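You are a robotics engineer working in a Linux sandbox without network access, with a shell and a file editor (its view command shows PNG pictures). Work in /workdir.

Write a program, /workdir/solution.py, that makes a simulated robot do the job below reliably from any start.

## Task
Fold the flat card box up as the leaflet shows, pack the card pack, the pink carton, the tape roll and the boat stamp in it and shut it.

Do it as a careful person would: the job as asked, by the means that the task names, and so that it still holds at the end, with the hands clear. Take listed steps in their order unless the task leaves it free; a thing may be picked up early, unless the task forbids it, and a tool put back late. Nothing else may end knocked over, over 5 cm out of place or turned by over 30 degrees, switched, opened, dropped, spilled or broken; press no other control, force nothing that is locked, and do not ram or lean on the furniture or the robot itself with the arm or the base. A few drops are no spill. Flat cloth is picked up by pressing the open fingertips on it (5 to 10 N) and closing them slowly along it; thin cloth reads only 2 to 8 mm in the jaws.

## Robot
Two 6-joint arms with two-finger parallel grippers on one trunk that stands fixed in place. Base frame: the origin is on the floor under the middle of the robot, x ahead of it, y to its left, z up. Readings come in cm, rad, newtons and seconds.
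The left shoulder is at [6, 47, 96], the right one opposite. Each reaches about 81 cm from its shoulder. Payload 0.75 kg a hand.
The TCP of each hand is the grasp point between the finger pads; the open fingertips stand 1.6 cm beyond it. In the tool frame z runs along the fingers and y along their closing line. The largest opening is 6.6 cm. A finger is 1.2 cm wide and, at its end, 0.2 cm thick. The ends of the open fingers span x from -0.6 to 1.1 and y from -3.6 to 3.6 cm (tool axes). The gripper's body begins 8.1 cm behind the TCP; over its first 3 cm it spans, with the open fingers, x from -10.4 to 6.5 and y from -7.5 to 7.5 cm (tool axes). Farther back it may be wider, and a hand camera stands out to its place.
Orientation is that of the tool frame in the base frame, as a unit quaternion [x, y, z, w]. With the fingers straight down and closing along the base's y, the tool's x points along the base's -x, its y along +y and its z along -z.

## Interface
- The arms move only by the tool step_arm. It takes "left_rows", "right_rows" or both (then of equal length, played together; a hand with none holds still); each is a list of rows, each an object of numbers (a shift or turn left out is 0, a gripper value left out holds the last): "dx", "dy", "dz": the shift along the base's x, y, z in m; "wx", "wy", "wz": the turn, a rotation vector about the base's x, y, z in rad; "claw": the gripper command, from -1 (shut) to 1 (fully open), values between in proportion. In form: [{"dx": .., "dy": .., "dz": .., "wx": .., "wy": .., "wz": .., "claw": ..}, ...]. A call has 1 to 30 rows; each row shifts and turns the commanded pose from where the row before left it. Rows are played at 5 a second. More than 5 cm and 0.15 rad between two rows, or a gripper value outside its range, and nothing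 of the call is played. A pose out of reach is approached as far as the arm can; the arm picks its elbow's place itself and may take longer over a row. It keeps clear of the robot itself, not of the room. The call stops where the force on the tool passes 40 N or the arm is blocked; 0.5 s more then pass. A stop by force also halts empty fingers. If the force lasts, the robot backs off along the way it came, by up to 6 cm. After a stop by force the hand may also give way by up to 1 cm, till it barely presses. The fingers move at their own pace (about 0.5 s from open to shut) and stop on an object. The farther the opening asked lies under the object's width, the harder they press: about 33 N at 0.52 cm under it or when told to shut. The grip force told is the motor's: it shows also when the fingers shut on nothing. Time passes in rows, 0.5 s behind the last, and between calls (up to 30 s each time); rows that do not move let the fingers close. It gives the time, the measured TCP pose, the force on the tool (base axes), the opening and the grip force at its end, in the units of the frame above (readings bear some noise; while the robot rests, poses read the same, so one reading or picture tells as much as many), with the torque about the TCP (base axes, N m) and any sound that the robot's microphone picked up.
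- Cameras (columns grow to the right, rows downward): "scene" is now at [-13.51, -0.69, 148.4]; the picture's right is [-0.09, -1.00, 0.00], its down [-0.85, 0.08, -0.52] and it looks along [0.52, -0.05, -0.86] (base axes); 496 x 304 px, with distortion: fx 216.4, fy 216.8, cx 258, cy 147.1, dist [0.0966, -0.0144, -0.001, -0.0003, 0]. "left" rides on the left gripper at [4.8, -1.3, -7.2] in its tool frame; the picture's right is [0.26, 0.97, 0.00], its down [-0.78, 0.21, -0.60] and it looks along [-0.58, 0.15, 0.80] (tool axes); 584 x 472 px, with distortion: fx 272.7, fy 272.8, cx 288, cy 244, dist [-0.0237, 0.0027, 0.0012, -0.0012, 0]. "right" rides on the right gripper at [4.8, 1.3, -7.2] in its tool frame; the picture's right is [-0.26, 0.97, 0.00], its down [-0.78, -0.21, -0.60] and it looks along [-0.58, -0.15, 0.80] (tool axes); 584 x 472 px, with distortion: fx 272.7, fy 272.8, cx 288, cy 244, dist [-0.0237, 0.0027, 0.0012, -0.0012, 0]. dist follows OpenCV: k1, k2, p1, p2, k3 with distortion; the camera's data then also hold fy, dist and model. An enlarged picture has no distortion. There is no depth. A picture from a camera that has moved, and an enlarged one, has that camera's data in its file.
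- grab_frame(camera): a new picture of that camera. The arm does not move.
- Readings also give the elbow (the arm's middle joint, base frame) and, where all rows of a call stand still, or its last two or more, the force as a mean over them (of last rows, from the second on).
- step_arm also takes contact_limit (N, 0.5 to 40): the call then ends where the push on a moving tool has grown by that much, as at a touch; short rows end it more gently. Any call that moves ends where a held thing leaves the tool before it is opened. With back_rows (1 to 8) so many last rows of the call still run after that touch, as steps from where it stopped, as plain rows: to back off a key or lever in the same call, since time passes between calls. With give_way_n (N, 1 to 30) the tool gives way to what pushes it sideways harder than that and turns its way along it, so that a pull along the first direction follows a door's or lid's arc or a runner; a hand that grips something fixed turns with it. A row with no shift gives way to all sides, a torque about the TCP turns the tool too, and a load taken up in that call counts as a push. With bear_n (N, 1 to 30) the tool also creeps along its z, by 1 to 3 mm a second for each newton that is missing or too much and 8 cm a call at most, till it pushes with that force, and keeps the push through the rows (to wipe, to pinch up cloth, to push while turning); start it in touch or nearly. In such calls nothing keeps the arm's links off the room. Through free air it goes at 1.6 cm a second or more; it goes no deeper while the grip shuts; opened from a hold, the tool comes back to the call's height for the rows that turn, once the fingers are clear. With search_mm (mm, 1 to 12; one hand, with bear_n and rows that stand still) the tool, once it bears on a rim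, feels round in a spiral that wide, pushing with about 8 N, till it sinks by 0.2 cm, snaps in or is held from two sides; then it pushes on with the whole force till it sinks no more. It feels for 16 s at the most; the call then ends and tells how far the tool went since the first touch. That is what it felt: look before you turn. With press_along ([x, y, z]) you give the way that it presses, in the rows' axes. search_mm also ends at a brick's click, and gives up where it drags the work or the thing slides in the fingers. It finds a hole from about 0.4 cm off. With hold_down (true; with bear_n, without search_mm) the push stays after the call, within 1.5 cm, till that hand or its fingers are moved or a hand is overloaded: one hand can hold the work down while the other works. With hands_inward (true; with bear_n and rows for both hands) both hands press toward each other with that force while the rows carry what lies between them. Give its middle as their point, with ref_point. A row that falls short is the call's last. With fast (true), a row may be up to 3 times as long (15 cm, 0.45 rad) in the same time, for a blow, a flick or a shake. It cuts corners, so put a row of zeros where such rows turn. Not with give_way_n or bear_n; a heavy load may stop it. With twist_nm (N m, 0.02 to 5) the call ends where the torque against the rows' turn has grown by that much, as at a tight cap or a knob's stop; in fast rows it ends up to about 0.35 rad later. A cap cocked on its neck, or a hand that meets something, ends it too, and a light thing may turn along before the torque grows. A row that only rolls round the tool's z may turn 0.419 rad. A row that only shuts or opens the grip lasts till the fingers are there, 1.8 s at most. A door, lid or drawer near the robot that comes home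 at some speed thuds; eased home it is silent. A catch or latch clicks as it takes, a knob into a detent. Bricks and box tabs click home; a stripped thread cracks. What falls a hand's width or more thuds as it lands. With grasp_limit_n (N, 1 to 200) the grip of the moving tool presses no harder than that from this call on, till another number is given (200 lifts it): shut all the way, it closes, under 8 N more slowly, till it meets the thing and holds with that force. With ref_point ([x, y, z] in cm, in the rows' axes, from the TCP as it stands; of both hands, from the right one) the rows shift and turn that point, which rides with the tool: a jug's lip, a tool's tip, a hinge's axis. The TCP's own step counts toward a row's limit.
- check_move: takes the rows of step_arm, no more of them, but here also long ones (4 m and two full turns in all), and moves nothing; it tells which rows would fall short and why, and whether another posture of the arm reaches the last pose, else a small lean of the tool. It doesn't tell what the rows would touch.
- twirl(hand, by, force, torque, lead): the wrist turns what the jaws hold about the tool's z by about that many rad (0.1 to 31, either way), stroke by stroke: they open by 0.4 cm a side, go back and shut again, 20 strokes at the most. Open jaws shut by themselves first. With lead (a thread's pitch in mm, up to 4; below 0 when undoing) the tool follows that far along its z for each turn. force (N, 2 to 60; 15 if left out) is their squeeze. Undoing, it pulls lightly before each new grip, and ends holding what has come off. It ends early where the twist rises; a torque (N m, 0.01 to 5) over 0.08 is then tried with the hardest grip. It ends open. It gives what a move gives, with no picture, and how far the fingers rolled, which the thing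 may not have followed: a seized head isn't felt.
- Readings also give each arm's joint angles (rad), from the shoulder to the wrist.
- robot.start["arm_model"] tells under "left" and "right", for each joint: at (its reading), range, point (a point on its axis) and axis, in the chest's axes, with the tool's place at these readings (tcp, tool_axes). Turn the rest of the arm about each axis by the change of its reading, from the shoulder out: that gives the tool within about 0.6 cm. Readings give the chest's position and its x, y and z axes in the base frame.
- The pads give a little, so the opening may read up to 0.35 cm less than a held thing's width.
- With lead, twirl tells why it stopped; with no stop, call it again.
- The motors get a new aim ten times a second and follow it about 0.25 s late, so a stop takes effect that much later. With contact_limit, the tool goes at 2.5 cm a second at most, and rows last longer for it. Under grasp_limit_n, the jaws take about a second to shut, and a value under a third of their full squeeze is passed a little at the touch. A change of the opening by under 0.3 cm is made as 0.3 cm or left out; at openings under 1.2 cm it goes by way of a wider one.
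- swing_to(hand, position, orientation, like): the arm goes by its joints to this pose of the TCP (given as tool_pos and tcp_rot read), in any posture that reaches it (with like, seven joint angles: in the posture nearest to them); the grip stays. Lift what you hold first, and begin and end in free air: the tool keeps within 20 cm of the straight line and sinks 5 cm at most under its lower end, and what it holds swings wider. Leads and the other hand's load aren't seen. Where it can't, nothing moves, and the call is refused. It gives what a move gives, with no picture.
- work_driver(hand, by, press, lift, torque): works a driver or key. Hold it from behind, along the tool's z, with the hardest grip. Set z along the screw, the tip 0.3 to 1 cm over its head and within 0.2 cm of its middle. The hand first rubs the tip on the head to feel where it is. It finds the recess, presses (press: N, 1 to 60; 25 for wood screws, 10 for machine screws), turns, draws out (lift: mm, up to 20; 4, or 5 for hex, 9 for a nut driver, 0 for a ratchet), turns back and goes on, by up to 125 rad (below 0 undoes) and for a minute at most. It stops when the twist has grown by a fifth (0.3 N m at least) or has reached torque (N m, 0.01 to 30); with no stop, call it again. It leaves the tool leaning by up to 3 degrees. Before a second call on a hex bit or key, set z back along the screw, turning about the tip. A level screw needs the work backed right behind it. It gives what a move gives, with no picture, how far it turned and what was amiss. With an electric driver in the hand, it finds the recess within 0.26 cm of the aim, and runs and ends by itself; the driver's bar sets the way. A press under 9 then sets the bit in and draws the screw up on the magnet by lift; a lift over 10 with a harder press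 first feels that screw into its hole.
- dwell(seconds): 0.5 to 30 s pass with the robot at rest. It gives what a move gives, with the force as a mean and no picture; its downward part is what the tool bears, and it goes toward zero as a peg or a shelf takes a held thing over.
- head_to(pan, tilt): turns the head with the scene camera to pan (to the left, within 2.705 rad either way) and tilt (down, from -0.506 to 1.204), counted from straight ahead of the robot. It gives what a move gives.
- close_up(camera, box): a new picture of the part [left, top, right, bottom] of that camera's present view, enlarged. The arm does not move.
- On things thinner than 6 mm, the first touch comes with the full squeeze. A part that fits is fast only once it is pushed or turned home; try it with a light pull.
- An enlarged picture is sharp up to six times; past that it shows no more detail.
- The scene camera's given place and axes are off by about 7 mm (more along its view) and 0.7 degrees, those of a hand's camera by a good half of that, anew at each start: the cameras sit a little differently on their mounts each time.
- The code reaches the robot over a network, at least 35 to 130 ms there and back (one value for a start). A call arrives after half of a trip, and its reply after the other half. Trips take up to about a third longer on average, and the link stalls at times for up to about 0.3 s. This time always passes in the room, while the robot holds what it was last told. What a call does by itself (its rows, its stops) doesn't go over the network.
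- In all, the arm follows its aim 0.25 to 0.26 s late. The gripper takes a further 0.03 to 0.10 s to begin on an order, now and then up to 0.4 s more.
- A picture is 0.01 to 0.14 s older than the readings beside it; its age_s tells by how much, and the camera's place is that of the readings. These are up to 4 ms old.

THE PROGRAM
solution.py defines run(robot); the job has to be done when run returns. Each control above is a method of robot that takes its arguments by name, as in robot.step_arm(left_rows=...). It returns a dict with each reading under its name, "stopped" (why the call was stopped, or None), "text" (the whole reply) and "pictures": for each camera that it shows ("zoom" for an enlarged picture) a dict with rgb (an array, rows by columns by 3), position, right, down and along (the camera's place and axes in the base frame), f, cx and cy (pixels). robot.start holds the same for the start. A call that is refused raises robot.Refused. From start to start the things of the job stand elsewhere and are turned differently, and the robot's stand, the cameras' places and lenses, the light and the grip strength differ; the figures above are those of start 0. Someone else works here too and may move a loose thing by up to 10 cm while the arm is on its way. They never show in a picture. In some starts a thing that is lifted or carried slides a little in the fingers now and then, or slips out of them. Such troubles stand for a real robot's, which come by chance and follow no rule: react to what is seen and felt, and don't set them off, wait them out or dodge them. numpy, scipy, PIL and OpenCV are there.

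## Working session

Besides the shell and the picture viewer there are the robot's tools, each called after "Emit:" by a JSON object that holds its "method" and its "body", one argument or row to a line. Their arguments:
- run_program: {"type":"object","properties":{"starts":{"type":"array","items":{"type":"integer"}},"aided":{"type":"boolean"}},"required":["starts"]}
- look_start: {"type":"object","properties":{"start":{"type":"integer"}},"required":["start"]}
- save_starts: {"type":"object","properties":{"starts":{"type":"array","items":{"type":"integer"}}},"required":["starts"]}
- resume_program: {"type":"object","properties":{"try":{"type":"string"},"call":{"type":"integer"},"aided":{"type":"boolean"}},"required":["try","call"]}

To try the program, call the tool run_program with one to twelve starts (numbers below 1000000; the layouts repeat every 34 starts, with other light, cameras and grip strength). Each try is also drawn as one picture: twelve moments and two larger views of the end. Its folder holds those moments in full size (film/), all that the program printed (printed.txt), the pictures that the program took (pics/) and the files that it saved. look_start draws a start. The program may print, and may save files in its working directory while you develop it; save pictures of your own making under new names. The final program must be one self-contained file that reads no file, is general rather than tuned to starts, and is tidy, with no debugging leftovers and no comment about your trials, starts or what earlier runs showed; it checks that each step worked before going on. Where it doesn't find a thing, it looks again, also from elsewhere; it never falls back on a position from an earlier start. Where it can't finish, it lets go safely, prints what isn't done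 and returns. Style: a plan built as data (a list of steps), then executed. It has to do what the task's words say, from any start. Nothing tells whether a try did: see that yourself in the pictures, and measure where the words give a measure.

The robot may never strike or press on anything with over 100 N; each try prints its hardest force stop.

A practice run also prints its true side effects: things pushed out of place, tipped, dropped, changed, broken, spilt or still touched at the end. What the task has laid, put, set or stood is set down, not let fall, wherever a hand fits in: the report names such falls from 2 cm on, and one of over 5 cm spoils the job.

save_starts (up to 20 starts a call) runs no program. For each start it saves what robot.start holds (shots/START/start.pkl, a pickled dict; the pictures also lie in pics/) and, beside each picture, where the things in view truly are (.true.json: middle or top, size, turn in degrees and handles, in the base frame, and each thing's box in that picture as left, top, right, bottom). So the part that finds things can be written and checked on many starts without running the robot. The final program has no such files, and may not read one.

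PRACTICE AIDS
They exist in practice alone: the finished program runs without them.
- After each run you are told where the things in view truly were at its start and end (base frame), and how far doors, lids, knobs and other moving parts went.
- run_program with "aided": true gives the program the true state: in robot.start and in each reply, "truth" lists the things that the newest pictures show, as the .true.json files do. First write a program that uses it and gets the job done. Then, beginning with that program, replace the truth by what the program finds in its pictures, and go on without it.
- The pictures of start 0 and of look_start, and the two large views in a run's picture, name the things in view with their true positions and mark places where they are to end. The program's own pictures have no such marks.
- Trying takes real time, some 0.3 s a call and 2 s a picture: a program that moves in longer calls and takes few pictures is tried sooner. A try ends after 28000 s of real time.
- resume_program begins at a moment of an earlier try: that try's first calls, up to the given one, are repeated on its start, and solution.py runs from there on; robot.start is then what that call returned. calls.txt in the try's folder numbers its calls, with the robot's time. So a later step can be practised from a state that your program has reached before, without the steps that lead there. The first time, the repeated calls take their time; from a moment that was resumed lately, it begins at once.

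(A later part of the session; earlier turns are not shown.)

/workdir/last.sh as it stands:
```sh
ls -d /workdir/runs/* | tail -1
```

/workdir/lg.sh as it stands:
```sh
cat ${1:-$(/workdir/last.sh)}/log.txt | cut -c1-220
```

Emit:
{"method": "run_program", "body": {
  "starts": [1,2,4,5,7,8,9,11],
  "aided": true
}}

```text
start 1: the program ran to its end; ended at 1182 s after 597 calls; force stops 1, the hardest at 40 N; side effects: none; picture: runs/072_start1/film.png
truly, at the start (base frame, cm): flat card box middle [37.4, 11.7, 74.1], turned -44.0 degrees; card pack middle [59.2, -4.0, 75.7], turned -43.0 degrees; flat card box inside top [37.5, 11.8, 74.3], turned -44.0 degrees; pink carton middle [65.4, -10.5, 75.7], turned -54.0 degrees; tape roll middle [52.0, -10.2, 75.7], turned 133.0 degrees; boat stamp middle [57.8, -16.4, 75.7], turned -37.0 degrees; flat card box right front ear middle [38.8, -2.3, 74.1], turned to -0.0 degrees (shut 90.0, open 0.0); flat card box left front ear middle [23.4, 12.8, 74.1], turned to -0.0 degrees (shut 90.0, open 0.0); flat card box front wall middle [31.3, 5.4, 74.1], turned to -0.0 degrees (shut 90.0, open 0.0); flat card box wall top middle [29.5, 3.6, 74.1], turned to -0.0 degrees (shut 90.0, open 0.0); flat card box inner wall middle [27.8, 1.9, 74.1], turned to 0.0 degrees (shut 90.0, open 0.0); flat card box left side middle [29.7, 19.3, 74.1], turned to 0.0 degrees (shut 90.0, open 0.0); flat card box left back ear middle [35.8, 25.5, 74.1], turned to 0.0 degrees (shut 90.0, open 0.0); flat card box right side middle [45.2, 4.2, 74.1], turned to 0.0 degrees (shut 90.0, open 0.0); flat card box back wall middle [43.6, 18.0, 74.1], turned to -0.0 degrees (shut 90.0, open 0.0); goods board middle [58.0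, -10.0, 74.4], turned -47.0 degrees
truly, at the end (base frame, cm): flat card box middle [33.4, 2.6, 74.1], turned -24.0 degrees; card pack middle [59.2, -4.0, 75.7], turned -43.0 degrees; flat card box inside top [33.4, 2.7, 74.3], turned -24.0 degrees; pink carton middle [65.4, -10.5, 75.7], turned -54.0 degrees; tape roll middle [52.0, -10.2, 75.7], turned 133.0 degrees; boat stamp middle [57.8, -16.4, 75.7], turned -37.0 degrees; flat card box left lid wing middle [30.5, 20.4, 80.7], turned to 1.1 degrees (shut 90.0, open 0.0); flat card box lid flap middle [41.9, 21.9, 85.4], turned to 1.3 degrees (shut 90.0, open 0.0); flat card box lid middle [39.4, 16.2, 80.6], turned to 0.3 degrees (shut 90.0, open 0.0); flat card box left back ear middle [30.2, 10.8, 76.3], turned to 90.6 degrees (shut 90.0, open 0.0); flat card box back wall middle [36.8, 10.2, 75.5], turned to 37.6 degrees (shut 90.0, open 0.0); flat card box right lid wing middle [48.5, 12.4, 80.7], turned to 0.5 degrees (shut 90.0, open 0.0); flat card box wall top middle [30.8, -3.2, 78.5], turned to 77.2 degrees (shut 90.0, open 0.0); flat card box left side middle [25.4, 6.1, 76.3], turned to 88.7 degrees (shut 90.0, open 0.0); flat card box front wall middle [30.6, -3.5, 76.3], turned to 89.5 degrees (shut 90.0, open 0.0); striped hand towel middle [29.0, 66.1, 75.7], its own corners [[32.5, 55.5, 74.3], [21.1, 64.1, 74.1], [29.4, 71.5, 79.1], [36.8, 68.2, 74.1]], 36% lying open
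truly, parts that move: flat card box right front ear turns from 90 (shut) to 0 (open) degrees: -0 at the start, -45.6 to 172 on the way, 89.5 at the end; flat card box left front ear turns from 90 (shut) to 0 (open) degrees: -0 at the start, -40.6 to 172.1 on the way, 89.5 at the end; flat card box front wall turns from 90 (shut) to 0 (open) degrees: -0 at the start, -3.1 to 91.3 on the way, 89.5 at the end; flat card box wall top turns from 90 (shut) to 0 (open) degrees: -0 at the start, -1.5 to 83.7 on the way, 77.2 at the end; flat card box inner wall turns from 90 (shut) to 0 (open) degrees: 0 at the start, -1.5 to 109 on the way, 101.6 at the end; flat card box left side turns from 90 (shut) to 0 (open) degrees: 0 at the start, -0.1 to 150.5 on the way, 88.7 at the end; flat card box left back ear turns from 90 (shut) to 0 (open) degrees: 0 at the start, -40.6 to 172 on the way, 90.6 at the end; flat card box right side turns from 90 (shut) to 0 (open) degrees: 0 at the start, 0 to 151.8 on the way, 88.7 at the end
Letting go: the hands were stopped.
Letting go: the right hand was stopped.
Stopped: dev stop. Not done: bend the left lid wing; bend the right lid wing; crease the left lid wing; crease the right lid wing; bend the lid flap; pack the tape roll; pack the pink carton; pack the card pack; pack the boat stamp; put the board back; shut the lid; press the lid home

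start 2: the program ran to its end; ended at 1344 s after 682 calls; force stops 0; side effects: none; picture: runs/072_start2/film.png
truly, at the start (base frame, cm): flat card box middle [36.9, 12.2, 74.1], turned -53.0 degrees; card pack middle [60.3, -2.9, 75.7], turned -55.0 degrees; flat card box inside top [37.1, 12.3, 74.3], turned -53.0 degrees; pink carton middle [65.0, -10.6, 75.7], turned -66.0 degrees; tape roll middle [51.9, -7.4, 75.7], turned 121.0 degrees; boat stamp middle [56.3, -14.7, 75.7], turned -49.0 degrees; flat card box front wall middle [29.9, 6.9, 74.1], turned to -0.0 degrees (shut 90.0, open 0.0); flat card box wall top middle [27.9, 5.4, 74.1], turned to -0.0 degrees (shut 90.0, open 0.0); flat card box right front ear middle [36.3, -1.8, 74.1], turned to -0.0 degrees (shut 90.0, open 0.0); flat card box inner wall middle [26.0, 3.9, 74.1], turned to 0.0 degrees (shut 90.0, open 0.0); flat card box right side middle [43.5, 3.6, 74.1], turned to 0.0 degrees (shut 90.0, open 0.0); flat card box left side middle [30.3, 20.8, 74.1], turned to 0.0 degrees (shut 90.0, open 0.0); flat card box left front ear middle [23.2, 15.3, 74.1], turned to -0.0 degrees (shut 90.0, open 0.0); flat card box back wall middle [43.9, 17.6, 74.1], turned to -0.0 degrees (shut 90.0, open 0.0); flat card box right back ear middle [50.4, 9.0, 74.1], turned to 0.0 degrees (shut 90.0, open 0.0); goods board middle [57.8, -8.5, 74.4], turned -59.0 degrees
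truly, at the end (base frame, cm): flat card box middle [32.5, 1.7, 74.1], turned -22.0 degrees; card pack middle [60.2, -3.7, 75.7], turned -51.0 degrees; flat card box inside top [32.6, 1.9, 74.3], turned -22.0 degrees; pink carton middle [65.4, -11.0, 75.7], turned -61.0 degrees; tape roll middle [52.2, -8.7, 75.7], turned 125.0 degrees; boat stamp middle [57.1, -15.7, 75.7], turned -45.0 degrees; flat card box left lid wing middle [30.0, 21.5, 74.2], turned to 1.1 degrees (shut 90.0, open 0.0); flat card box lid flap middle [42.0, 24.9, 74.2], turned to 0.6 degrees (shut 90.0, open 0.0); flat card box lid middle [39.0, 17.6, 74.2], turned to -0.5 degrees (shut 90.0, open 0.0); flat card box inner wall middle [27.7, -10.1, 76.8], turned to 1.2 degrees (shut 90.0, open 0.0); flat card box left back ear middle [28.6, 10.5, 76.9], turned to 81.9 degrees (shut 90.0, open 0.0); flat card box wall top middle [28.3, -8.6, 74.9], turned to 41.9 degrees (shut 90.0, open 0.0); flat card box right front ear middle [35.8, -6.4, 76.5], turned to 90.7 degrees (shut 90.0, open 0.0); flat card box back wall middle [35.8, 9.9, 74.2], turned to 0.4 degrees (shut 90.0, open 0.0); flat card box front wall middle [29.2, -6.4, 74.4], turned to 6.5 degrees (shut 90.0, open 0.0); striped hand towel middle [29.0, 66.1, 75.7], its own corners [[32.5, 55.5, 74.3], [21.1, 64.1, 74.1], [29.4, 71.5, 79.1], [36.8, 68.2, 74.1]], 36% lying open
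truly, parts that move: flat card box front wall turns from 90 (shut) to 0 (open) degrees: -0 at the start, -3.4 to 23.1 on the way, 6.5 at the end; flat card box wall top turns from 90 (shut) to 0 (open) degrees: -0 at the start, -1.5 to 80.1 on the way, 41.9 at the end; flat card box right front ear turns from 90 (shut) to 0 (open) degrees: -0 at the start, -71.9 to 172 on the way, 90.7 at the end; flat card box inner wall turns from 90 (shut) to 0 (open) degrees: 0 at the start, -1.5 to 14.8 on the way, 1.2 at the end; flat card box right side turns from 90 (shut) to 0 (open) degrees: 0 at the start, 0 to 159.4 on the way, 86.2 at the end; flat card box left side turns from 90 (shut) to 0 (open) degrees: 0 at the start, -0.1 to 151.5 on the way, 73.8 at the end; flat card box left front ear turns from 90 (shut) to 0 (open) degrees: -0 at the start, -44.2 to 172.1 on the way, 90.8 at the end; flat card box back wall turns from 90 (shut) to 0 (open) degrees: -0 at the start, -0.2 to 9 on the way, 0.4 at the end
Letting go: the inner wall doesn't go down.
Letting go: the inner wall doesn't go down.
Letting go: the inner wall doesn't go down.
Letting go: the inner wall doesn't go down.
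Stopped: it has failed again and again. Not done: roll the front wall and lock its tabs; raise the back wall; bend the left lid wing; bend the right lid wing; crease the left lid wing; crease the right lid wing; bend the lid flap; pack the tape roll; pack the pink carton; pack the card pack; pack the boat stamp; put the board back; shut the lid; press the lid home

start 4: the program ran to its end; ended at 845 s after 425 calls; force stops 0; side effects: none; picture: runs/072_start4/film.png
truly, at the start (base frame, cm): flat card box middle [37.5, 10.2, 74.1], turned -24.0 degrees; card pack middle [61.4, -4.0, 75.7], turned -66.0 degrees; flat card box inside top [37.5, 10.3, 74.3], turned -24.0 degrees; pink carton middle [64.5, -12.5, 75.7], turned -77.0 degrees; tape roll middle [52.3, -6.8, 75.7], turned 110.0 degrees; boat stamp middle [55.2, -14.8, 75.7], turned -60.0 degrees; flat card box left side middle [27.6, 14.6, 74.1], turned to 0.0 degrees (shut 90.0, open 0.0); flat card box front wall middle [33.8, 2.1, 74.1], turned to -0.0 degrees (shut 90.0, open 0.0); flat card box back wall middle [41.1, 18.2, 74.1], turned to -0.0 degrees (shut 90.0, open 0.0); flat card box left front ear middle [23.9, 6.4, 74.1], turned to -0.0 degrees (shut 90.0, open 0.0); flat card box left back ear middle [31.3, 22.6, 74.1], turned to 0.0 degrees (shut 90.0, open 0.0); flat card box wall top middle [32.8, -0.1, 74.1], turned to -0.0 degrees (shut 90.0, open 0.0); flat card box inner wall middle [31.8, -2.4, 74.1], turned to 0.0 degrees (shut 90.0, open 0.0); flat card box right side middle [47.3, 5.7, 74.1], turned to 0.0 degrees (shut 90.0, open 0.0); flat card box right front ear middle [43.6, -2.5, 74.1], turned to -0.0 degrees (shut 90.0, open 0.0); flat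 card box right back ear middle [50.9, 13.7, 74.1], turned to 0.0 degrees (shut 90.0, open 0.0)
truly, at the end (base frame, cm): flat card box middle [36.5, 5.8, 74.2], turned -51.0 degrees; card pack middle [62.0, -3.9, 75.7], turned -66.0 degrees; flat card box inside top [36.7, 5.9, 74.3], turned -51.0 degrees; pink carton middle [65.1, -12.4, 75.7], turned -77.0 degrees; tape roll middle [53.0, -6.7, 75.7], turned 110.0 degrees; boat stamp middle [55.9, -14.7, 75.7], turned -60.0 degrees; flat card box left back ear middle [36.6, 19.1, 76.1], turned to -30.3 degrees (shut 90.0, open 0.0); flat card box left lid wing middle [43.8, 24.4, 74.7], turned to 1.3 degrees (shut 90.0, open 0.0); flat card box left side middle [30.9, 12.8, 76.3], turned to 81.5 degrees (shut 90.0, open 0.0); flat card box left front ear middle [23.3, 8.4, 76.1], turned to -30.8 degrees (shut 90.0, open 0.0); flat card box right front ear middle [34.7, -4.8, 76.6], turned to 46.0 degrees (shut 90.0, open 0.0); flat card box lid middle [49.8, 16.7, 74.6], turned to 0.1 degrees (shut 90.0, open 0.0); flat card box back wall middle [43.4, 11.4, 74.2], turned to 2.6 degrees (shut 90.0, open 0.0); striped hand towel middle [29.0, 66.1, 75.7], its own corners [[32.5, 55.5, 74.3], [21.1, 64.1, 74.1], [29.4, 71.5, 79.1], [36.8, 68.2, 74.1]], 36% lying open; flat card box lid flap middle [55.9, 21.6, 75.0], turned to 0.3 degrees (shut 90.0, open 0.0); flat card box inner wall middle [25.9, -2.9, 74.2], turned to 0.5 degrees (shut 90.0, open 0.0)
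truly, parts that move: flat card box left side turns from 90 (shut) to 0 (open) degrees: 0 at the start, -0.1 to 155.9 on the way, 81.5 at the end; flat card box front wall turns from 90 (shut) to 0 (open) degrees: -0 at the start, -2.4 to 0.6 on the way, -0.3 at the end; flat card box back wall turns from 90 (shut) to 0 (open) degrees: -0 at the start, -0 to 10 on the way, 2.6 at the end; flat card box left front ear turns from 90 (shut) to 0 (open) degrees: -0 at the start, -60 to 0.3 on the way, -30.8 at the end; flat card box left back ear turns from 90 (shut) to 0 (open) degrees: 0 at the start, -60 to 1.3 on the way, -30.3 at the end; flat card box wall top turns from 90 (shut) to 0 (open) degrees: -0 at the start, -1.4 to 1.1 on the way, 1 at the end; flat card box inner wall turns from 90 (shut) to 0 (open) degrees: 0 at the start, -1.5 to 0.5 on the way, 0.5 at the end; flat card box right side turns from 90 (shut) to 0 (open) degrees: 0 at the start, 0 to 152.4 on the way, 80.8 at the end
Stopped: it has failed again and again. Not done: fold in the right front ear; fold in the left back ear; fold in the left front ear; fold in the right back ear; roll the front wall and lock its tabs; raise the back wall; bend the left lid wing; bend the right lid wing; crease the left lid wing; crease the right lid wing; bend the lid flap; pack the tape roll; pack the pink carton; pack the card pack; pack the boat stamp; put the board back; shut the lid; press the lid home

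start 5: the program ran to its end; ended at 1122 s after 558 calls; force stops 0; side effects: none; picture: runs/072_start5/film.png
truly, at the start (base frame, cm): flat card box middle [37.8, 10.8, 74.1], turned -38.0 degrees; card pack middle [57.1, -4.1, 75.7], turned -25.0 degrees; flat card box inside top [37.9, 10.9, 74.3], turned -38.0 degrees; pink carton middle [65.0, -8.5, 75.7], turned -36.0 degrees; tape roll middle [52.1, -12.2, 75.7], turned 151.0 degrees; boat stamp middle [59.5, -16.3, 75.7], turned -19.0 degrees; flat card box front wall middle [32.4, 3.8, 74.1], turned to -0.0 degrees (shut 90.0, open 0.0); flat card box left side middle [29.2, 17.4, 74.1], turned to 0.0 degrees (shut 90.0, open 0.0); flat card box wall top middle [30.8, 1.9, 74.1], turned to -0.0 degrees (shut 90.0, open 0.0); flat card box left front ear middle [23.7, 10.3, 74.1], turned to -0.0 degrees (shut 90.0, open 0.0); flat card box back wall middle [43.2, 17.8, 74.1], turned to -0.0 degrees (shut 90.0, open 0.0); flat card box inner wall middle [29.3, -0.1, 74.1], turned to 0.0 degrees (shut 90.0, open 0.0); flat card box left back ear middle [34.6, 24.3, 74.1], turned to 0.0 degrees (shut 90.0, open 0.0); flat card box right side middle [46.3, 4.2, 74.1], turned to 0.0 degrees (shut 90.0, open 0.0); flat card box right front ear middle [40.8, -2.9, 74.1], turned to -0.0 degrees (shut 90.0, open 0.0); flat card box right back ear middle [51.7, 11.1, 74.1], turned to 0.0 degrees (shut 90.0, open 0.0)
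truly, at the end (base frame, cm): flat card box middle [35.3, 1.5, 74.1], turned -19.0 degrees; card pack middle [57.1, -4.1, 75.7], turned -25.0 degrees; flat card box inside top [35.4, 1.6, 74.3], turned -19.0 degrees; pink carton middle [65.0, -8.5, 75.7], turned -36.0 degrees; tape roll middle [52.1, -12.2, 75.7], turned 151.0 degrees; boat stamp middle [59.5, -16.3, 75.7], turned -19.0 degrees; flat card box lid flap middle [42.1, 21.7, 85.1], turned to 1.3 degrees (shut 90.0, open 0.0); flat card box left lid wing middle [30.9, 19.1, 80.6], turned to 1.1 degrees (shut 90.0, open 0.0); flat card box lid middle [40.1, 15.8, 80.4], turned to 0.1 degrees (shut 90.0, open 0.0); flat card box left back ear middle [31.4, 9.4, 76.3], turned to 90.8 degrees (shut 90.0, open 0.0); flat card box wall top middle [33.3, -4.5, 78.5], turned to 81.8 degrees (shut 90.0, open 0.0); flat card box right lid wing middle [49.5, 12.8, 80.6], turned to 0.5 degrees (shut 90.0, open 0.0); flat card box back wall middle [38.0, 9.4, 75.4], turned to 36.7 degrees (shut 90.0, open 0.0); flat card box front wall middle [33.2, -4.8, 76.3], turned to 89.4 degrees (shut 90.0, open 0.0); striped hand towel middle [29.0, 66.1, 75.7], its own corners [[32.5, 55.5, 74.3], [21.1, 64.1, 74.1], [29.4, 71.5, 79.1], [36.8, 68.2, 74.1]], 36% lying open; flat card box inner wall middle [33.4, -4.2, 76.4], turned to 97.1 degrees (shut 90.0, open 0.0)
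truly, parts that move: flat card box front wall turns from 90 (shut) to 0 (open) degrees: -0 at the start, -3.5 to 91.2 on the way, 89.4 at the end; flat card box left side turns from 90 (shut) to 0 (open) degrees: 0 at the start, -0.1 to 151.4 on the way, 88.9 at the end; flat card box wall top turns from 90 (shut) to 0 (open) degrees: -0 at the start, -1.5 to 96.4 on the way, 81.8 at the end; flat card box left front ear turns from 90 (shut) to 0 (open) degrees: -0 at the start, -44.6 to 172.1 on the way, 89.5 at the end; flat card box back wall turns from 90 (shut) to 0 (open) degrees: -0 at the start, -2 to 90.7 on the way, 36.7 at the end; flat card box inner wall turns from 90 (shut) to 0 (open) degrees: 0 at the start, -1.5 to 109.1 on the way, 97.1 at the end; flat card box left back ear turns from 90 (shut) to 0 (open) degrees: 0 at the start, -44.6 to 172 on the way, 90.8 at the end; flat card box right side turns from 90 (shut) to 0 (open) degrees: 0 at the start, 0 to 155.6 on the way, 88.9 at the end
Stopped: dev stop. Not done: bend the left lid wing; bend the right lid wing; crease the left lid wing; crease the right lid wing; bend the lid flap; pack the tape roll; pack the pink carton; pack the card pack; pack the boat stamp; put the board back; shut the lid; press the lid home

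start 7: the program ran to its end; ended at 1314 s after 655 calls; force stops 0; side effects: none; picture: runs/072_start7/film.png
truly, at the start (base frame, cm): flat card box middle [33.6, 13.1, 74.1], turned -50.0 degrees; card pack middle [57.0, -3.7, 75.7], turned -38.0 degrees; flat card box inside top [33.8, 13.2, 74.3], turned -50.0 degrees; pink carton middle [63.7, -9.8, 75.7], turned -49.0 degrees; tape roll middle [50.3, -10.4, 75.7], turned 138.0 degrees; boat stamp middle [56.5, -16.1, 75.7], turned -32.0 degrees; flat card box front wall middle [26.8, 7.5, 74.1], turned to -0.0 degrees (shut 90.0, open 0.0); flat card box back wall middle [40.5, 18.7, 74.1], turned to -0.0 degrees (shut 90.0, open 0.0); flat card box left side middle [26.8, 21.5, 74.1], turned to 0.0 degrees (shut 90.0, open 0.0); flat card box wall top middle [24.9, 5.9, 74.1], turned to -0.0 degrees (shut 90.0, open 0.0); flat card box right side middle [40.5, 4.8, 74.1], turned to 0.0 degrees (shut 90.0, open 0.0); flat card box right front ear middle [33.5, -1.0, 74.1], turned to -0.0 degrees (shut 90.0, open 0.0); flat card box inner wall middle [23.0, 4.4, 74.1], turned to 0.0 degrees (shut 90.0, open 0.0); flat card box left front ear middle [19.8, 15.7, 74.1], turned to -0.0 degrees (shut 90.0, open 0.0); flat card box left back ear middle [33.5, 27.0, 74.1], turned to 0.0 degrees (shut 90.0, open 0.0); flat card box right back ear middle [47.3, 10.4, 74.1], turned to 0.0 degrees (shut 90.0, open 0.0)
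truly, at the end (base frame, cm): flat card box middle [32.9, 1.4, 74.1], turned -18.0 degrees; card pack middle [57.0, -3.7, 75.7], turned -38.0 degrees; flat card box inside top [33.0, 1.5, 74.3], turned -18.0 degrees; pink carton middle [63.7, -9.8, 75.7], turned -49.0 degrees; tape roll middle [50.3, -10.4, 75.7], turned 138.0 degrees; boat stamp middle [56.5, -16.1, 75.7], turned -32.0 degrees; flat card box left lid wing middle [29.0, 20.9, 74.5], turned to 1.1 degrees (shut 90.0, open 0.0); flat card box lid flap middle [40.6, 25.1, 74.6], turned to 0.4 degrees (shut 90.0, open 0.0); flat card box lid middle [38.2, 17.6, 74.4], turned to -1.0 degrees (shut 90.0, open 0.0); flat card box inner wall middle [29.0, -10.7, 77.1], turned to -0.1 degrees (shut 90.0, open 0.0); flat card box wall top middle [29.5, -9.2, 75.2], turned to 39.9 degrees (shut 90.0, open 0.0); flat card box left back ear middle [28.4, 9.6, 76.8], turned to 86.1 degrees (shut 90.0, open 0.0); flat card box front wall middle [30.2, -7.0, 74.5], turned to 10.2 degrees (shut 90.0, open 0.0); flat card box right front ear middle [37.0, -6.8, 76.7], turned to 86.3 degrees (shut 90.0, open 0.0); flat card box back wall middle [35.6, 9.8, 74.2], turned to 2.1 degrees (shut 90.0, open 0.0); flat card box right lid wing middle [47.6, 14.9, 74.4], turned to 0.4 degrees (shut 90.0, open 0.0)
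truly, parts that move: flat card box front wall turns from 90 (shut) to 0 (open) degrees: -0 at the start, -3.7 to 29.2 on the way, 10.2 at the end; flat card box back wall turns from 90 (shut) to 0 (open) degrees: -0 at the start, -1.2 to 10.1 on the way, 2.1 at the end; flat card box left side turns from 90 (shut) to 0 (open) degrees: 0 at the start, 0 to 151.5 on the way, 74.9 at the end; flat card box wall top turns from 90 (shut) to 0 (open) degrees: -0 at the start, -1.5 to 77.5 on the way, 39.9 at the end; flat card box right side turns from 90 (shut) to 0 (open) degrees: 0 at the start, 0 to 152.8 on the way, 79.9 at the end; flat card box right front ear turns from 90 (shut) to 0 (open) degrees: -0 at the start, -48.9 to 172 on the way, 86.3 at the end; flat card box inner wall turns from 90 (shut) to 0 (open) degrees: 0 at the start, -1.5 to 14.5 on the way, -0.1 at the end; flat card box left front ear turns from 90 (shut) to 0 (open) degrees: -0 at the start, -44.4 to 172.1 on the way, 92.8 at the end
Letting go: the inner wall doesn't go down.
Letting go: the inner wall doesn't go down.
Letting go: the inner wall doesn't go down.
Letting go: the inner wall doesn't go down.
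Stopped: it has failed again and again. Not done: roll the front wall and lock its tabs; raise the back wall; bend the left lid wing; bend the right lid wing; crease the left lid wing; crease the right lid wing; bend the lid flap; pack the tape roll; pack the pink carton; pack the card pack; pack the boat stamp; put the board back; shut the lid; press the lid home

start 8: the program ran to its end; ended at 981 s after 474 calls; force stops 0; side effects: none; picture: runs/072_start8/film.png
truly, at the start (base frame, cm): flat card box middle [36.8, 10.5, 74.1], turned -38.0 degrees; card pack middle [58.7, -2.2, 75.7], turned -54.0 degrees; flat card box inside top [36.9, 10.6, 74.3], turned -38.0 degrees; pink carton middle [63.5, -9.8, 75.7], turned -65.0 degrees; tape roll middle [50.4, -6.8, 75.7], turned 122.0 degrees; boat stamp middle [54.9, -14.0, 75.7], turned -48.0 degrees; flat card box left side middle [28.2, 17.1, 74.1], turned to 0.0 degrees (shut 90.0, open 0.0); flat card box front wall middle [31.3, 3.5, 74.1], turned to -0.0 degrees (shut 90.0, open 0.0); flat card box back wall middle [42.2, 17.4, 74.1], turned to -0.0 degrees (shut 90.0, open 0.0); flat card box left front ear middle [22.7, 10.0, 74.1], turned to -0.0 degrees (shut 90.0, open 0.0); flat card box right front ear middle [39.7, -3.3, 74.1], turned to -0.0 degrees (shut 90.0, open 0.0); flat card box left back ear middle [33.6, 24.0, 74.1], turned to 0.0 degrees (shut 90.0, open 0.0); flat card box wall top middle [29.8, 1.5, 74.1], turned to -0.0 degrees (shut 90.0, open 0.0); flat card box inner wall middle [28.3, -0.4, 74.1], turned to 0.0 degrees (shut 90.0, open 0.0); goods board middle [56.3, -7.8, 74.4], turned -58.0 degrees; flat card box right side middle [45.3,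 3.8, 74.1], turned to 0.0 degrees (shut 90.0, open 0.0)
truly, at the end (base frame, cm): flat card box middle [36.6, 2.2, 74.1], turned -19.0 degrees; card pack middle [58.6, -3.3, 75.7], turned -48.0 degrees; flat card box inside top [36.6, 2.4, 74.3], turned -19.0 degrees; pink carton middle [64.1, -10.3, 75.7], turned -59.0 degrees; tape roll middle [50.8, -8.7, 75.7], turned 128.0 degrees; boat stamp middle [56.0, -15.4, 75.7], turned -42.0 degrees; flat card box right back ear middle [44.8, 6.0, 76.6], turned to 92.5 degrees (shut 90.0, open 0.0); flat card box right side middle [45.1, -0.7, 76.3], turned to 82.0 degrees (shut 90.0, open 0.0); flat card box right front ear middle [40.5, -5.8, 76.7], turned to 90.5 degrees (shut 90.0, open 0.0); flat card box back wall middle [39.4, 10.5, 74.2], turned to 1.5 degrees (shut 90.0, open 0.0); flat card box right lid wing middle [51.5, 15.5, 74.3], turned to 0.3 degrees (shut 90.0, open 0.0); flat card box left back ear middle [32.3, 10.2, 76.7], turned to 92.2 degrees (shut 90.0, open 0.0); goods board middle [56.8, -9.1, 74.4], turned -52.0 degrees; flat card box front wall middle [33.7, -6.2, 74.2], turned to 0.1 degrees (shut 90.0, open 0.0); flat card box lid middle [42.1, 18.4, 74.3], turned to -1.3 degrees (shut 90.0, open 0.0); flat card box left front ear middle [28.5, -1.7, 76.8], turned to 90.4 degrees (shut 90.0, open 0.0)
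truly, parts that move: flat card box left side turns from 90 (shut) to 0 (open) degrees: 0 at the start, -0.1 to 150.3 on the way, 79.6 at the end; flat card box front wall turns from 90 (shut) to 0 (open) degrees: -0 at the start, -1.9 to 0.5 on the way, 0.1 at the end; flat card box back wall turns from 90 (shut) to 0 (open) degrees: -0 at the start, -0 to 9.7 on the way, 1.5 at the end; flat card box left front ear turns from 90 (shut) to 0 (open) degrees: -0 at the start, -40.2 to 172 on the way, 90.4 at the end; flat card box right front ear turns from 90 (shut) to 0 (open) degrees: -0 at the start, -53.1 to 172 on the way, 90.5 at the end; flat card box left back ear turns from 90 (shut) to 0 (open) degrees: 0 at the start, -40.2 to 172 on the way, 92.2 at the end; flat card box wall top turns from 90 (shut) to 0 (open) degrees: -0 at the start, -1.4 to 1.1 on the way, 0.8 at the end; flat card box inner wall turns from 90 (shut) to 0 (open) degrees: 0 at the start, -1.5 to 0.1 on the way, 0.1 at the end
Stopped: the left arm can't get to [47.  3. 89.]. Not done: roll the front wall and lock its tabs; raise the back wall; bend the left lid wing; bend the right lid wing; crease the left lid wing; crease the right lid wing; bend the lid flap; pack the tape roll; pack the pink carton; pack the card pack; pack the boat stamp; put the board back; shut the lid; press the lid home

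start 9: the program ran to its end; ended at 1148 s after 553 calls; force stops 0; side effects: none; picture: runs/072_start9/film.png
truly, at the start (base frame, cm): flat card box middle [36.4, 10.5, 74.1], turned -53.0 degrees; card pack middle [55.4, -2.1, 75.7], turned -32.0 degrees; flat card box inside top [36.5, 10.6, 74.3], turned -53.0 degrees; pink carton middle [62.6, -7.4, 75.7], turned -43.0 degrees; tape roll middle [49.3, -9.4, 75.7], turned 144.0 degrees; boat stamp middle [56.2, -14.5, 75.7], turned -26.0 degrees; flat card box front wall middle [29.3, 5.3, 74.1], turned to -0.0 degrees (shut 90.0, open 0.0); flat card box right front ear middle [35.6, -3.5, 74.1], turned to -0.0 degrees (shut 90.0, open 0.0); flat card box wall top middle [27.3, 3.8, 74.1], turned to -0.0 degrees (shut 90.0, open 0.0); flat card box left side middle [30.0, 19.2, 74.1], turned to 0.0 degrees (shut 90.0, open 0.0); flat card box back wall middle [43.5, 15.8, 74.1], turned to -0.0 degrees (shut 90.0, open 0.0); flat card box inner wall middle [25.3, 2.3, 74.1], turned to 0.0 degrees (shut 90.0, open 0.0); flat card box left front ear middle [22.7, 13.8, 74.1], turned to -0.0 degrees (shut 90.0, open 0.0); flat card box right side middle [42.8, 1.8, 74.1], turned to 0.0 degrees (shut 90.0, open 0.0); flat card box left back ear middle [37.0, 24.4, 74.1], turned to 0.0 degrees (shut 90.0, open 0.0); flat card box right back ear middle [49.9, 7.1, 74.1], turned to 0.0 degrees (shut 90.0, open 0.0)
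truly, at the end (base frame, cm): flat card box middle [34.3, 1.5, 74.1], turned -22.0 degrees; card pack middle [55.4, -2.1, 75.7], turned -32.0 degrees; flat card box inside top [34.3, 1.6, 74.3], turned -22.0 degrees; pink carton middle [62.6, -7.4, 75.7], turned -43.0 degrees; tape roll middle [49.3, -9.4, 75.7], turned 144.0 degrees; boat stamp middle [56.2, -14.5, 75.7], turned -26.0 degrees; flat card box left lid wing middle [30.9, 19.3, 80.5], turned to 1.1 degrees (shut 90.0, open 0.0); flat card box lid flap middle [42.3, 21.3, 85.0], turned to 1.2 degrees (shut 90.0, open 0.0); flat card box lid middle [39.9, 15.4, 80.4], turned to 0.0 degrees (shut 90.0, open 0.0); flat card box left back ear middle [30.8, 9.6, 76.3], turned to 90.5 degrees (shut 90.0, open 0.0); flat card box wall top middle [31.9, -4.4, 78.5], turned to 82.0 degrees (shut 90.0, open 0.0); flat card box back wall middle [37.4, 9.2, 75.4], turned to 36.4 degrees (shut 90.0, open 0.0); striped hand towel middle [29.0, 66.1, 75.7], its own corners [[32.5, 55.5, 74.3], [21.1, 64.1, 74.1], [29.4, 71.5, 79.1], [36.8, 68.2, 74.1]], 36% lying open; flat card box front wall middle [31.8, -4.7, 76.3], turned to 89.4 degrees (shut 90.0, open 0.0); flat card box right lid wing middle [49.1, 12.0, 80.5], turned to 0.6 degrees (shut 90.0, open 0.0); flat card box inner wall middle [32.0, -4.1, 76.4], turned to 96.9 degrees (shut 90.0, open 0.0)
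truly, parts that move: flat card box front wall turns from 90 (shut) to 0 (open) degrees: -0 at the start, -3.1 to 91.3 on the way, 89.4 at the end; flat card box right front ear turns from 90 (shut) to 0 (open) degrees: -0 at the start, -49.1 to 172 on the way, 89.5 at the end; flat card box wall top turns from 90 (shut) to 0 (open) degrees: -0 at the start, -1.3 to 96.7 on the way, 82 at the end; flat card box left side turns from 90 (shut) to 0 (open) degrees: 0 at the start, 0 to 150.5 on the way, 88.9 at the end; flat card box back wall turns from 90 (shut) to 0 (open) degrees: -0 at the start, -0.1 to 36.4 on the way, 36.4 at the end; flat card box inner wall turns from 90 (shut) to 0 (open) degrees: 0 at the start, -1.5 to 109.7 on the way, 96.9 at the end; flat card box left front ear turns from 90 (shut) to 0 (open) degrees: -0 at the start, -41 to 172 on the way, 89.5 at the end; flat card box right side turns from 90 (shut) to 0 (open) degrees: 0 at the start, 0 to 152.8 on the way, 88.9 at the end
Stopped: dev stop. Not done: bend the left lid wing; bend the right lid wing; crease the left lid wing; crease the right lid wing; bend the lid flap; pack the tape roll; pack the pink carton; pack the card pack; pack the boat stamp; put the board back; shut the lid; press the lid home

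start 11: the program ran to its end; ended at 1615 s after 735 calls; force stops 3, the hardest at 48 N; side effects: none; picture: runs/072_start11/film.png
truly, at the start (base frame, cm): flat card box middle [35.0, 13.1, 74.1], turned -50.0 degrees; card pack middle [57.0, -2.3, 75.7], turned -39.0 degrees; flat card box inside top [35.1, 13.2, 74.3], turned -50.0 degrees; pink carton middle [63.5, -8.5, 75.7], turned -50.0 degrees; tape roll middle [50.1, -8.9, 75.7], turned 137.0 degrees; boat stamp middle [56.3, -14.7, 75.7], turned -33.0 degrees; flat card box front wall middle [28.3, 7.4, 74.1], turned to -0.0 degrees (shut 90.0, open 0.0); flat card box wall top middle [26.3, 5.8, 74.1], turned to -0.0 degrees (shut 90.0, open 0.0); flat card box right side middle [42.0, 4.8, 74.1], turned to 0.0 degrees (shut 90.0, open 0.0); flat card box back wall middle [41.8, 18.8, 74.1], turned to -0.0 degrees (shut 90.0, open 0.0); flat card box left side middle [28.1, 21.4, 74.1], turned to 0.0 degrees (shut 90.0, open 0.0); flat card box inner wall middle [24.5, 4.2, 74.1], turned to 0.0 degrees (shut 90.0, open 0.0); flat card box right front ear middle [35.0, -1.0, 74.1], turned to -0.0 degrees (shut 90.0, open 0.0); flat card box left front ear middle [21.2, 15.5, 74.1], turned to -0.0 degrees (shut 90.0, open 0.0); flat card box right back ear middle [48.7, 10.4, 74.1], turned to 0.0 degrees (shut 90.0, open 0.0); flat card box left back ear middle [34.8, 27.0, 74.1], turned to 0.0 degrees (shut 90.0, open 0.0)
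truly, at the end (base frame, cm): flat card box middle [39.5, -0.6, 74.2], turned -36.0 degrees; card pack middle [57.2, -2.4, 75.7], turned -38.0 degrees; flat card box inside top [39.6, -0.5, 74.3], turned -36.0 degrees; pink carton middle [63.9, -8.4, 75.7], turned -49.0 degrees; tape roll middle [50.5, -9.2, 75.7], turned 138.0 degrees; boat stamp middle [56.8, -14.8, 75.7], turned -32.0 degrees; flat card box wall top middle [34.1, -8.2, 77.9], turned to 37.4 degrees (shut 90.0, open 0.0); flat card box left lid wing middle [41.6, 19.2, 74.6], turned to 1.1 degrees (shut 90.0, open 0.0); flat card box inner wall middle [35.2, -6.6, 79.2], turned to 63.8 degrees (shut 90.0, open 0.0); flat card box right front ear middle [40.9, -9.4, 76.7], turned to 91.2 degrees (shut 90.0, open 0.0); flat card box front wall middle [34.8, -7.1, 75.9], turned to 52.7 degrees (shut 90.0, open 0.0); flat card box left back ear middle [37.8, 8.3, 76.6], turned to 90.7 degrees (shut 90.0, open 0.0); flat card box left front ear middle [30.7, -2.0, 76.7], turned to 91.3 degrees (shut 90.0, open 0.0); flat card box lid flap middle [54.0, 19.7, 74.8], turned to 0.3 degrees (shut 90.0, open 0.0); card box leaflet middle [63.8, 44.0, 87.3], turned -47.0 degrees; flat card box lid middle [49.4, 13.3, 74.5], turned to -0.8 degrees (shut 90.0, open 0.0)
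truly, parts that move: flat card box front wall turns from 90 (shut) to 0 (open) degrees: -0 at the start, -2.4 to 92 on the way, 52.7 at the end; flat card box wall top turns from 90 (shut) to 0 (open) degrees: -0 at the start, -1.4 to 71 on the way, 37.4 at the end; flat card box right side turns from 90 (shut) to 0 (open) degrees: 0 at the start, 0 to 151.9 on the way, 82 at the end; flat card box back wall turns from 90 (shut) to 0 (open) degrees: -0 at the start, -0 to 10.1 on the way, 2.5 at the end; flat card box left side turns from 90 (shut) to 0 (open) degrees: 0 at the start, -0.1 to 152.5 on the way, 81.2 at the end; flat card box inner wall turns from 90 (shut) to 0 (open) degrees: 0 at the start, -1.5 to 119.3 on the way, 63.8 at the end; flat card box right front ear turns from 90 (shut) to 0 (open) degrees: -0 at the start, -45.8 to 172.1 on the way, 91.2 at the end; flat card box left front ear turns from 90 (shut) to 0 (open) degrees: -0 at the start, -48.1 to 172 on the way, 91.3 at the end
Letting go: the left arm can't get to [45.  4. 87.].
Letting go: the left arm can't get to [46.  4. 88.].
Letting go: the left arm can't get to [46.  4. 88.].
Letting go: there is no room for the hands.
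Letting go: the left arm can't get to [45.  4. 87.].
Letting go: the left arm can't get to [45.  4. 87.].
Letting go: the left arm can't get to [46.  4. 88.].
Letting go: the left arm can't get to [46.  4. 88.].
Letting go: the left arm can't get to [46.  4. 88.].
Letting go: there is no room for the hands.
Letting go: the left arm can't get to [46.  4. 88.].
Letting go: the tabs didn't click.
Letting go: the right hand was stopped.
Letting go: the right hand was stopped.
Letting go: the right hand was stopped.
Stopped: it has failed again and again. Not done: roll the front wall and lock its tabs; raise the back wall; bend the left lid wing; bend the right lid wing; crease the left lid wing; crease the right lid wing; bend the lid flap; pack the tape roll; pack the pink carton; pack the card pack; pack the boat stamp; put the board back; shut the lid; press the lid home
```

Emit:
{"method": "resume_program", "body": {
  "try": "067_start3",
  "call": 725,
  "aided": true
}}

```text
start 3: the program ran to its end; ended at 1952 s after 279 calls; force stops 1, the hardest at 40 N; side effects: none; picture: runs/073_start3/film.png
truly, at the start (base frame, cm): flat card box middle [37.2, 11.5, 74.1], turned -45.0 degrees; card pack middle [58.1, -3.0, 75.7], turned -45.0 degrees; flat card box inside top [37.3, 11.6, 74.3], turned -45.0 degrees; pink carton middle [64.0, -9.8, 75.7], turned -56.0 degrees; tape roll middle [50.6, -8.8, 75.7], turned 131.0 degrees; boat stamp middle [56.2, -15.3, 75.7], turned -39.0 degrees; flat card box front wall middle [31.0, 5.2, 74.1], turned to -0.0 degrees (shut 90.0, open 0.0); flat card box wall top middle [29.2, 3.5, 74.1], turned to -0.0 degrees (shut 90.0, open 0.0); flat card box left side middle [29.6, 19.1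, 74.1], turned to 0.0 degrees (shut 90.0, open 0.0); flat card box left front ear middle [23.2, 12.7, 74.1], turned to -0.0 degrees (shut 90.0, open 0.0); flat card box inner wall middle [27.5, 1.7, 74.1], turned to 0.0 degrees (shut 90.0, open 0.0); flat card box back wall middle [43.5, 17.7, 74.1], turned to -0.0 degrees (shut 90.0, open 0.0); flat card box right side middle [44.9, 3.8, 74.1], turned to 0.0 degrees (shut 90.0, open 0.0); flat card box right front ear middle [38.5, -2.6, 74.1], turned to -0.0 degrees (shut 90.0, open 0.0); flat card box left back ear middle [35.8, 25.3, 74.1], turned to 0.0 degrees (shut 90.0, open 0.0); flat card box right back ear middle [51.0, 10.0, 74.1], turned to 0.0 degrees (shut 90.0, open 0.0)
truly, at the end (base frame, cm): flat card box middle [34.5, 1.2, 74.1], turned -11.0 degrees; card pack middle [57.9, -2.7, 75.7], turned -46.0 degrees; flat card box inside top [34.5, 1.4, 74.3], turned -11.0 degrees; pink carton middle [64.1, -9.0, 75.7], turned -53.0 degrees; tape roll middle [36.3, -1.6, 75.1], turned 164.0 degrees; boat stamp middle [55.9, -15.0, 75.7], turned -40.0 degrees; flat card box lid flap middle [38.6, 23.4, 81.5], turned to 60.7 degrees (shut 90.0, open 0.0); flat card box left lid wing middle [29.6, 18.6, 79.3], turned to 96.8 degrees (shut 90.0, open 0.0); flat card box lid middle [37.5, 17.4, 77.7], turned to -0.8 degrees (shut 90.0, open 0.0); flat card box right lid wing middle [45.4, 15.7, 79.3], turned to 95.8 degrees (shut 90.0, open 0.0); flat card box wall top middle [33.3, -5.0, 78.5], turned to 81.3 degrees (shut 90.0, open 0.0); flat card box left back ear middle [29.5, 8.6, 76.3], turned to 90.6 degrees (shut 90.0, open 0.0); flat card box front wall middle [33.2, -5.3, 76.3], turned to 89.4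 degrees (shut 90.0, open 0.0); flat card box inner wall middle [33.4, -4.7, 76.4], turned to 97.6 degrees (shut 90.0, open 0.0); flat card box back wall middle [36.1, 9.8, 74.9], turned to 20.5 degrees (shut 90.0, open 0.0); flat card box left front ear middle [27.4, -3.9, 76.4], turned to 89.5 degrees (shut 90.0, open 0.0)
truly, parts that move: flat card box front wall turns from 90 (shut) to 0 (open) degrees: -0 at the start, -16.2 to 92.9 on the way, 89.4 at the end; flat card box wall top turns from 90 (shut) to 0 (open) degrees: -0 at the start, -1.5 to 90.2 on the way, 81.3 at the end; flat card box left side turns from 90 (shut) to 0 (open) degrees: 0 at the start, -0.1 to 148.4 on the way, 88.6 at the end; flat card box left front ear turns from 90 (shut) to 0 (open) degrees: -0 at the start, -33.2 to 172.1 on the way, 89.5 at the end; flat card box inner wall turns from 90 (shut) to 0 (open) degrees: 0 at the start, -1.5 to 109.2 on the way, 97.6 at the end; flat card box back wall turns from 90 (shut) to 0 (open) degrees: -0 at the start, -0 to 55.7 on the way, 20.5 at the end; flat card box right side turns from 90 (shut) to 0 (open) degrees: 0 at the start, 0 to 152 on the way, 88.6 at the end; flat card box right front ear turns from 90 (shut) to 0 (open) degrees: -0 at the start, -46.3 to 172.1 on the way, 89.5 at the end
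Letting go: the pink carton isn't where it should be.
Letting go: there is no room for the hands.
Letting go: there is no room for the hands.
Letting go: there is no room for the hands.
```

```bash
cd /workdir; ./lg.sh runs/073_start3 | grep -v "confirm\|board 0" | cut -c1-170 | head -90
```

```text
STEP bend the left lid wing 726
   cost 0.30 [0.2 0.1 0. ] ((1.7, -65, -1, 20), (-3, 2, 15, 225, 0))
   KEY 727 stops so far 1, the hardest at 40 N
   KEY 728 stops so far 1, the hardest at 40 N
   KEY 729 stops so far 1, the hardest at 40 N
   KEY 730 stops so far 1, the hardest at 40 N
   KEY 734 stops so far 1, the hardest at 40 N
   KEY 735 stops so far 1, the hardest at 40 N
   KEY 736 stops so far 1, the hardest at 40 N
   KEY 737 stops so far 1, the hardest at 40 N
   KEY 738 stops so far 1, the hardest at 40 N
   KEY 739 stops so far 1, the hardest at 40 N
   KEY 740 stops so far 1, the hardest at 40 N
   KEY 741 stops so far 1, the hardest at 40 N
   KEY 742 stops so far 1, the hardest at 40 N
   KEY 743 stops so far 1, the hardest at 40 N
   KEY 744 stops so far 1, the hardest at 40 N
   KEY 745 stops so far 1, the hardest at 40 N
   KEY 746 stops so far 1, the hardest at 40 N
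   KEY 747 stops so far 1, the hardest at 40 N
   KEY 748 stops so far 1, the hardest at 40 N
   KEY 749 stops so far 1, the hardest at 40 N
   KEY 750 stops so far 1, the hardest at 40 N
   KEY 751 stops so far 1, the hardest at 40 N
   KEY 752 stops so far 1, the hardest at 40 N
   KEY 753 stops so far 1, the hardest at 40 N
   KEY 754 stops so far 1, the hardest at 40 N
   KEY 755 stops so far 1, the hardest at 40 N
   KEY 756 stops so far 1, the hardest at 40 N
   KEY 757 stops so far 1, the hardest at 40 N
   KEY 758 stops so far 1, the hardest at 40 N
   KEY 759 stops so far 1, the hardest at 40 N
  look 762 0.67 [34.5  1.5] -22 err [0.8 0.3] -0 bw:28 lid:7 llw:69
STEP bend the right lid wing 762
  bring [35.43  2.47] -7 cost 0.40
   carry left 0.0 3 3 [(0.39, 'left'), (0.0, 'left'), (0.3, 'right'), (0.05, 'right')]
   KEY 763 stops so far 1, the hardest at 40 N
   KEY 767 stops so far 1, the hardest at 40 N
   KEY 768 stops so far 1, the hardest at 40 N
   KEY 769 stops so far 1, the hardest at 40 N
   KEY 770 stops so far 1, the hardest at 40 N
   KEY 771 stops so far 1, the hardest at 40 N
   KEY 772 stops so far 1, the hardest at 40 N
   KEY 773 stops so far 1, the hardest at 40 N
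   KEY 774 stops so far 1, the hardest at 40 N
  look 777 0.67 [35.3  2. ] -10 err [0.9 0.3] 0 
   cost 0.40 [0.3 0.1 0. ] ((-1.7, 75, 1, 20), (-3, 2, 15, 225, 0))
   KEY 779 stops so far 1, the hardest at 40 N
   KEY 780 stops so far 1, the hardest at 40 N
   KEY 781 stops so far 1, the hardest at 40 N
   KEY 782 stops so far 1, the hardest at 40 N
   KEY 783 stops so far 1, the hardest at 40 N
   KEY 787 stops so far 1, the hardest at 40 N
   KEY 788 stops so far 1, the hardest at 40 N
   KEY 789 stops so far 1, the hardest at 40 N
   KEY 790 stops so far 1, the hardest at 40 N
   KEY 791 stops so far 1, the hardest at 40 N
   KEY 792 stops so far 1, the hardest at 40 N
   KEY 793 stops so far 1, the hardest at 40 N
   KEY 794 stops so far 1, the hardest at 40 N
   KEY 795 stops so far 1, the hardest at 40 N
   KEY 796 stops so far 1, the hardest at 40 N
   KEY 797 stops so far 1, the hardest at 40 N
   KEY 798 stops so far 1, the hardest at 40 N
   KEY 799 stops so far 1, the hardest at 40 N
   KEY 800 stops so far 1, the hardest at 40 N
   KEY 801 stops so far 1, the hardest at 40 N
   KEY 802 stops so far 1, the hardest at 40 N
   KEY 803 stops so far 1, the hardest at 40 N
   KEY 804 stops so far 1, the hardest at 40 N
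   KEY 805 stops so far 1, the hardest at 40 N
   KEY 806 stops so far 1, the hardest at 40 N
   KEY 807 stops so far 1, the hardest at 40 N
   KEY 808 stops so far 1, the hardest at 40 N
   KEY 809 stops so far 1, the hardest at 40 N
   KEY 810 stops so far 1, the hardest at 40 N
   KEY 811 stops so far 1, the hardest at 40 N
   KEY 812 stops so far 1, the hardest at 40 N
  look 815 0.66 [35.2  1.9] -11 err [0.7 0.2] 0 bw:31 lid:0 rlw:65
STEP crease the left lid wing 815
   cost 0.30 [0.2 0.1 0. ] ((1.7, -60, -1, 3.2, 0), (-3, 2, 15, 225, 0))
   KEY 816 stops so far 1, the hardest at 40 N
   KEY 817 stops so far 1, the hardest at 40 N
   KEY 818 stops so far 1, the hardest at 40 N
   KEY 822 stops so far 1, the hardest at 40 N
   KEY 823 stops so far 1, the hardest at 40 N
   KEY 824 stops so far 1, the hardest at 40 N
   KEY 825 stops so far 1, the hardest at 40 N
   KEY 826 stops so far 1, the hardest at 40 N
   KEY 827 stops so far 1, the hardest at 40 N
```

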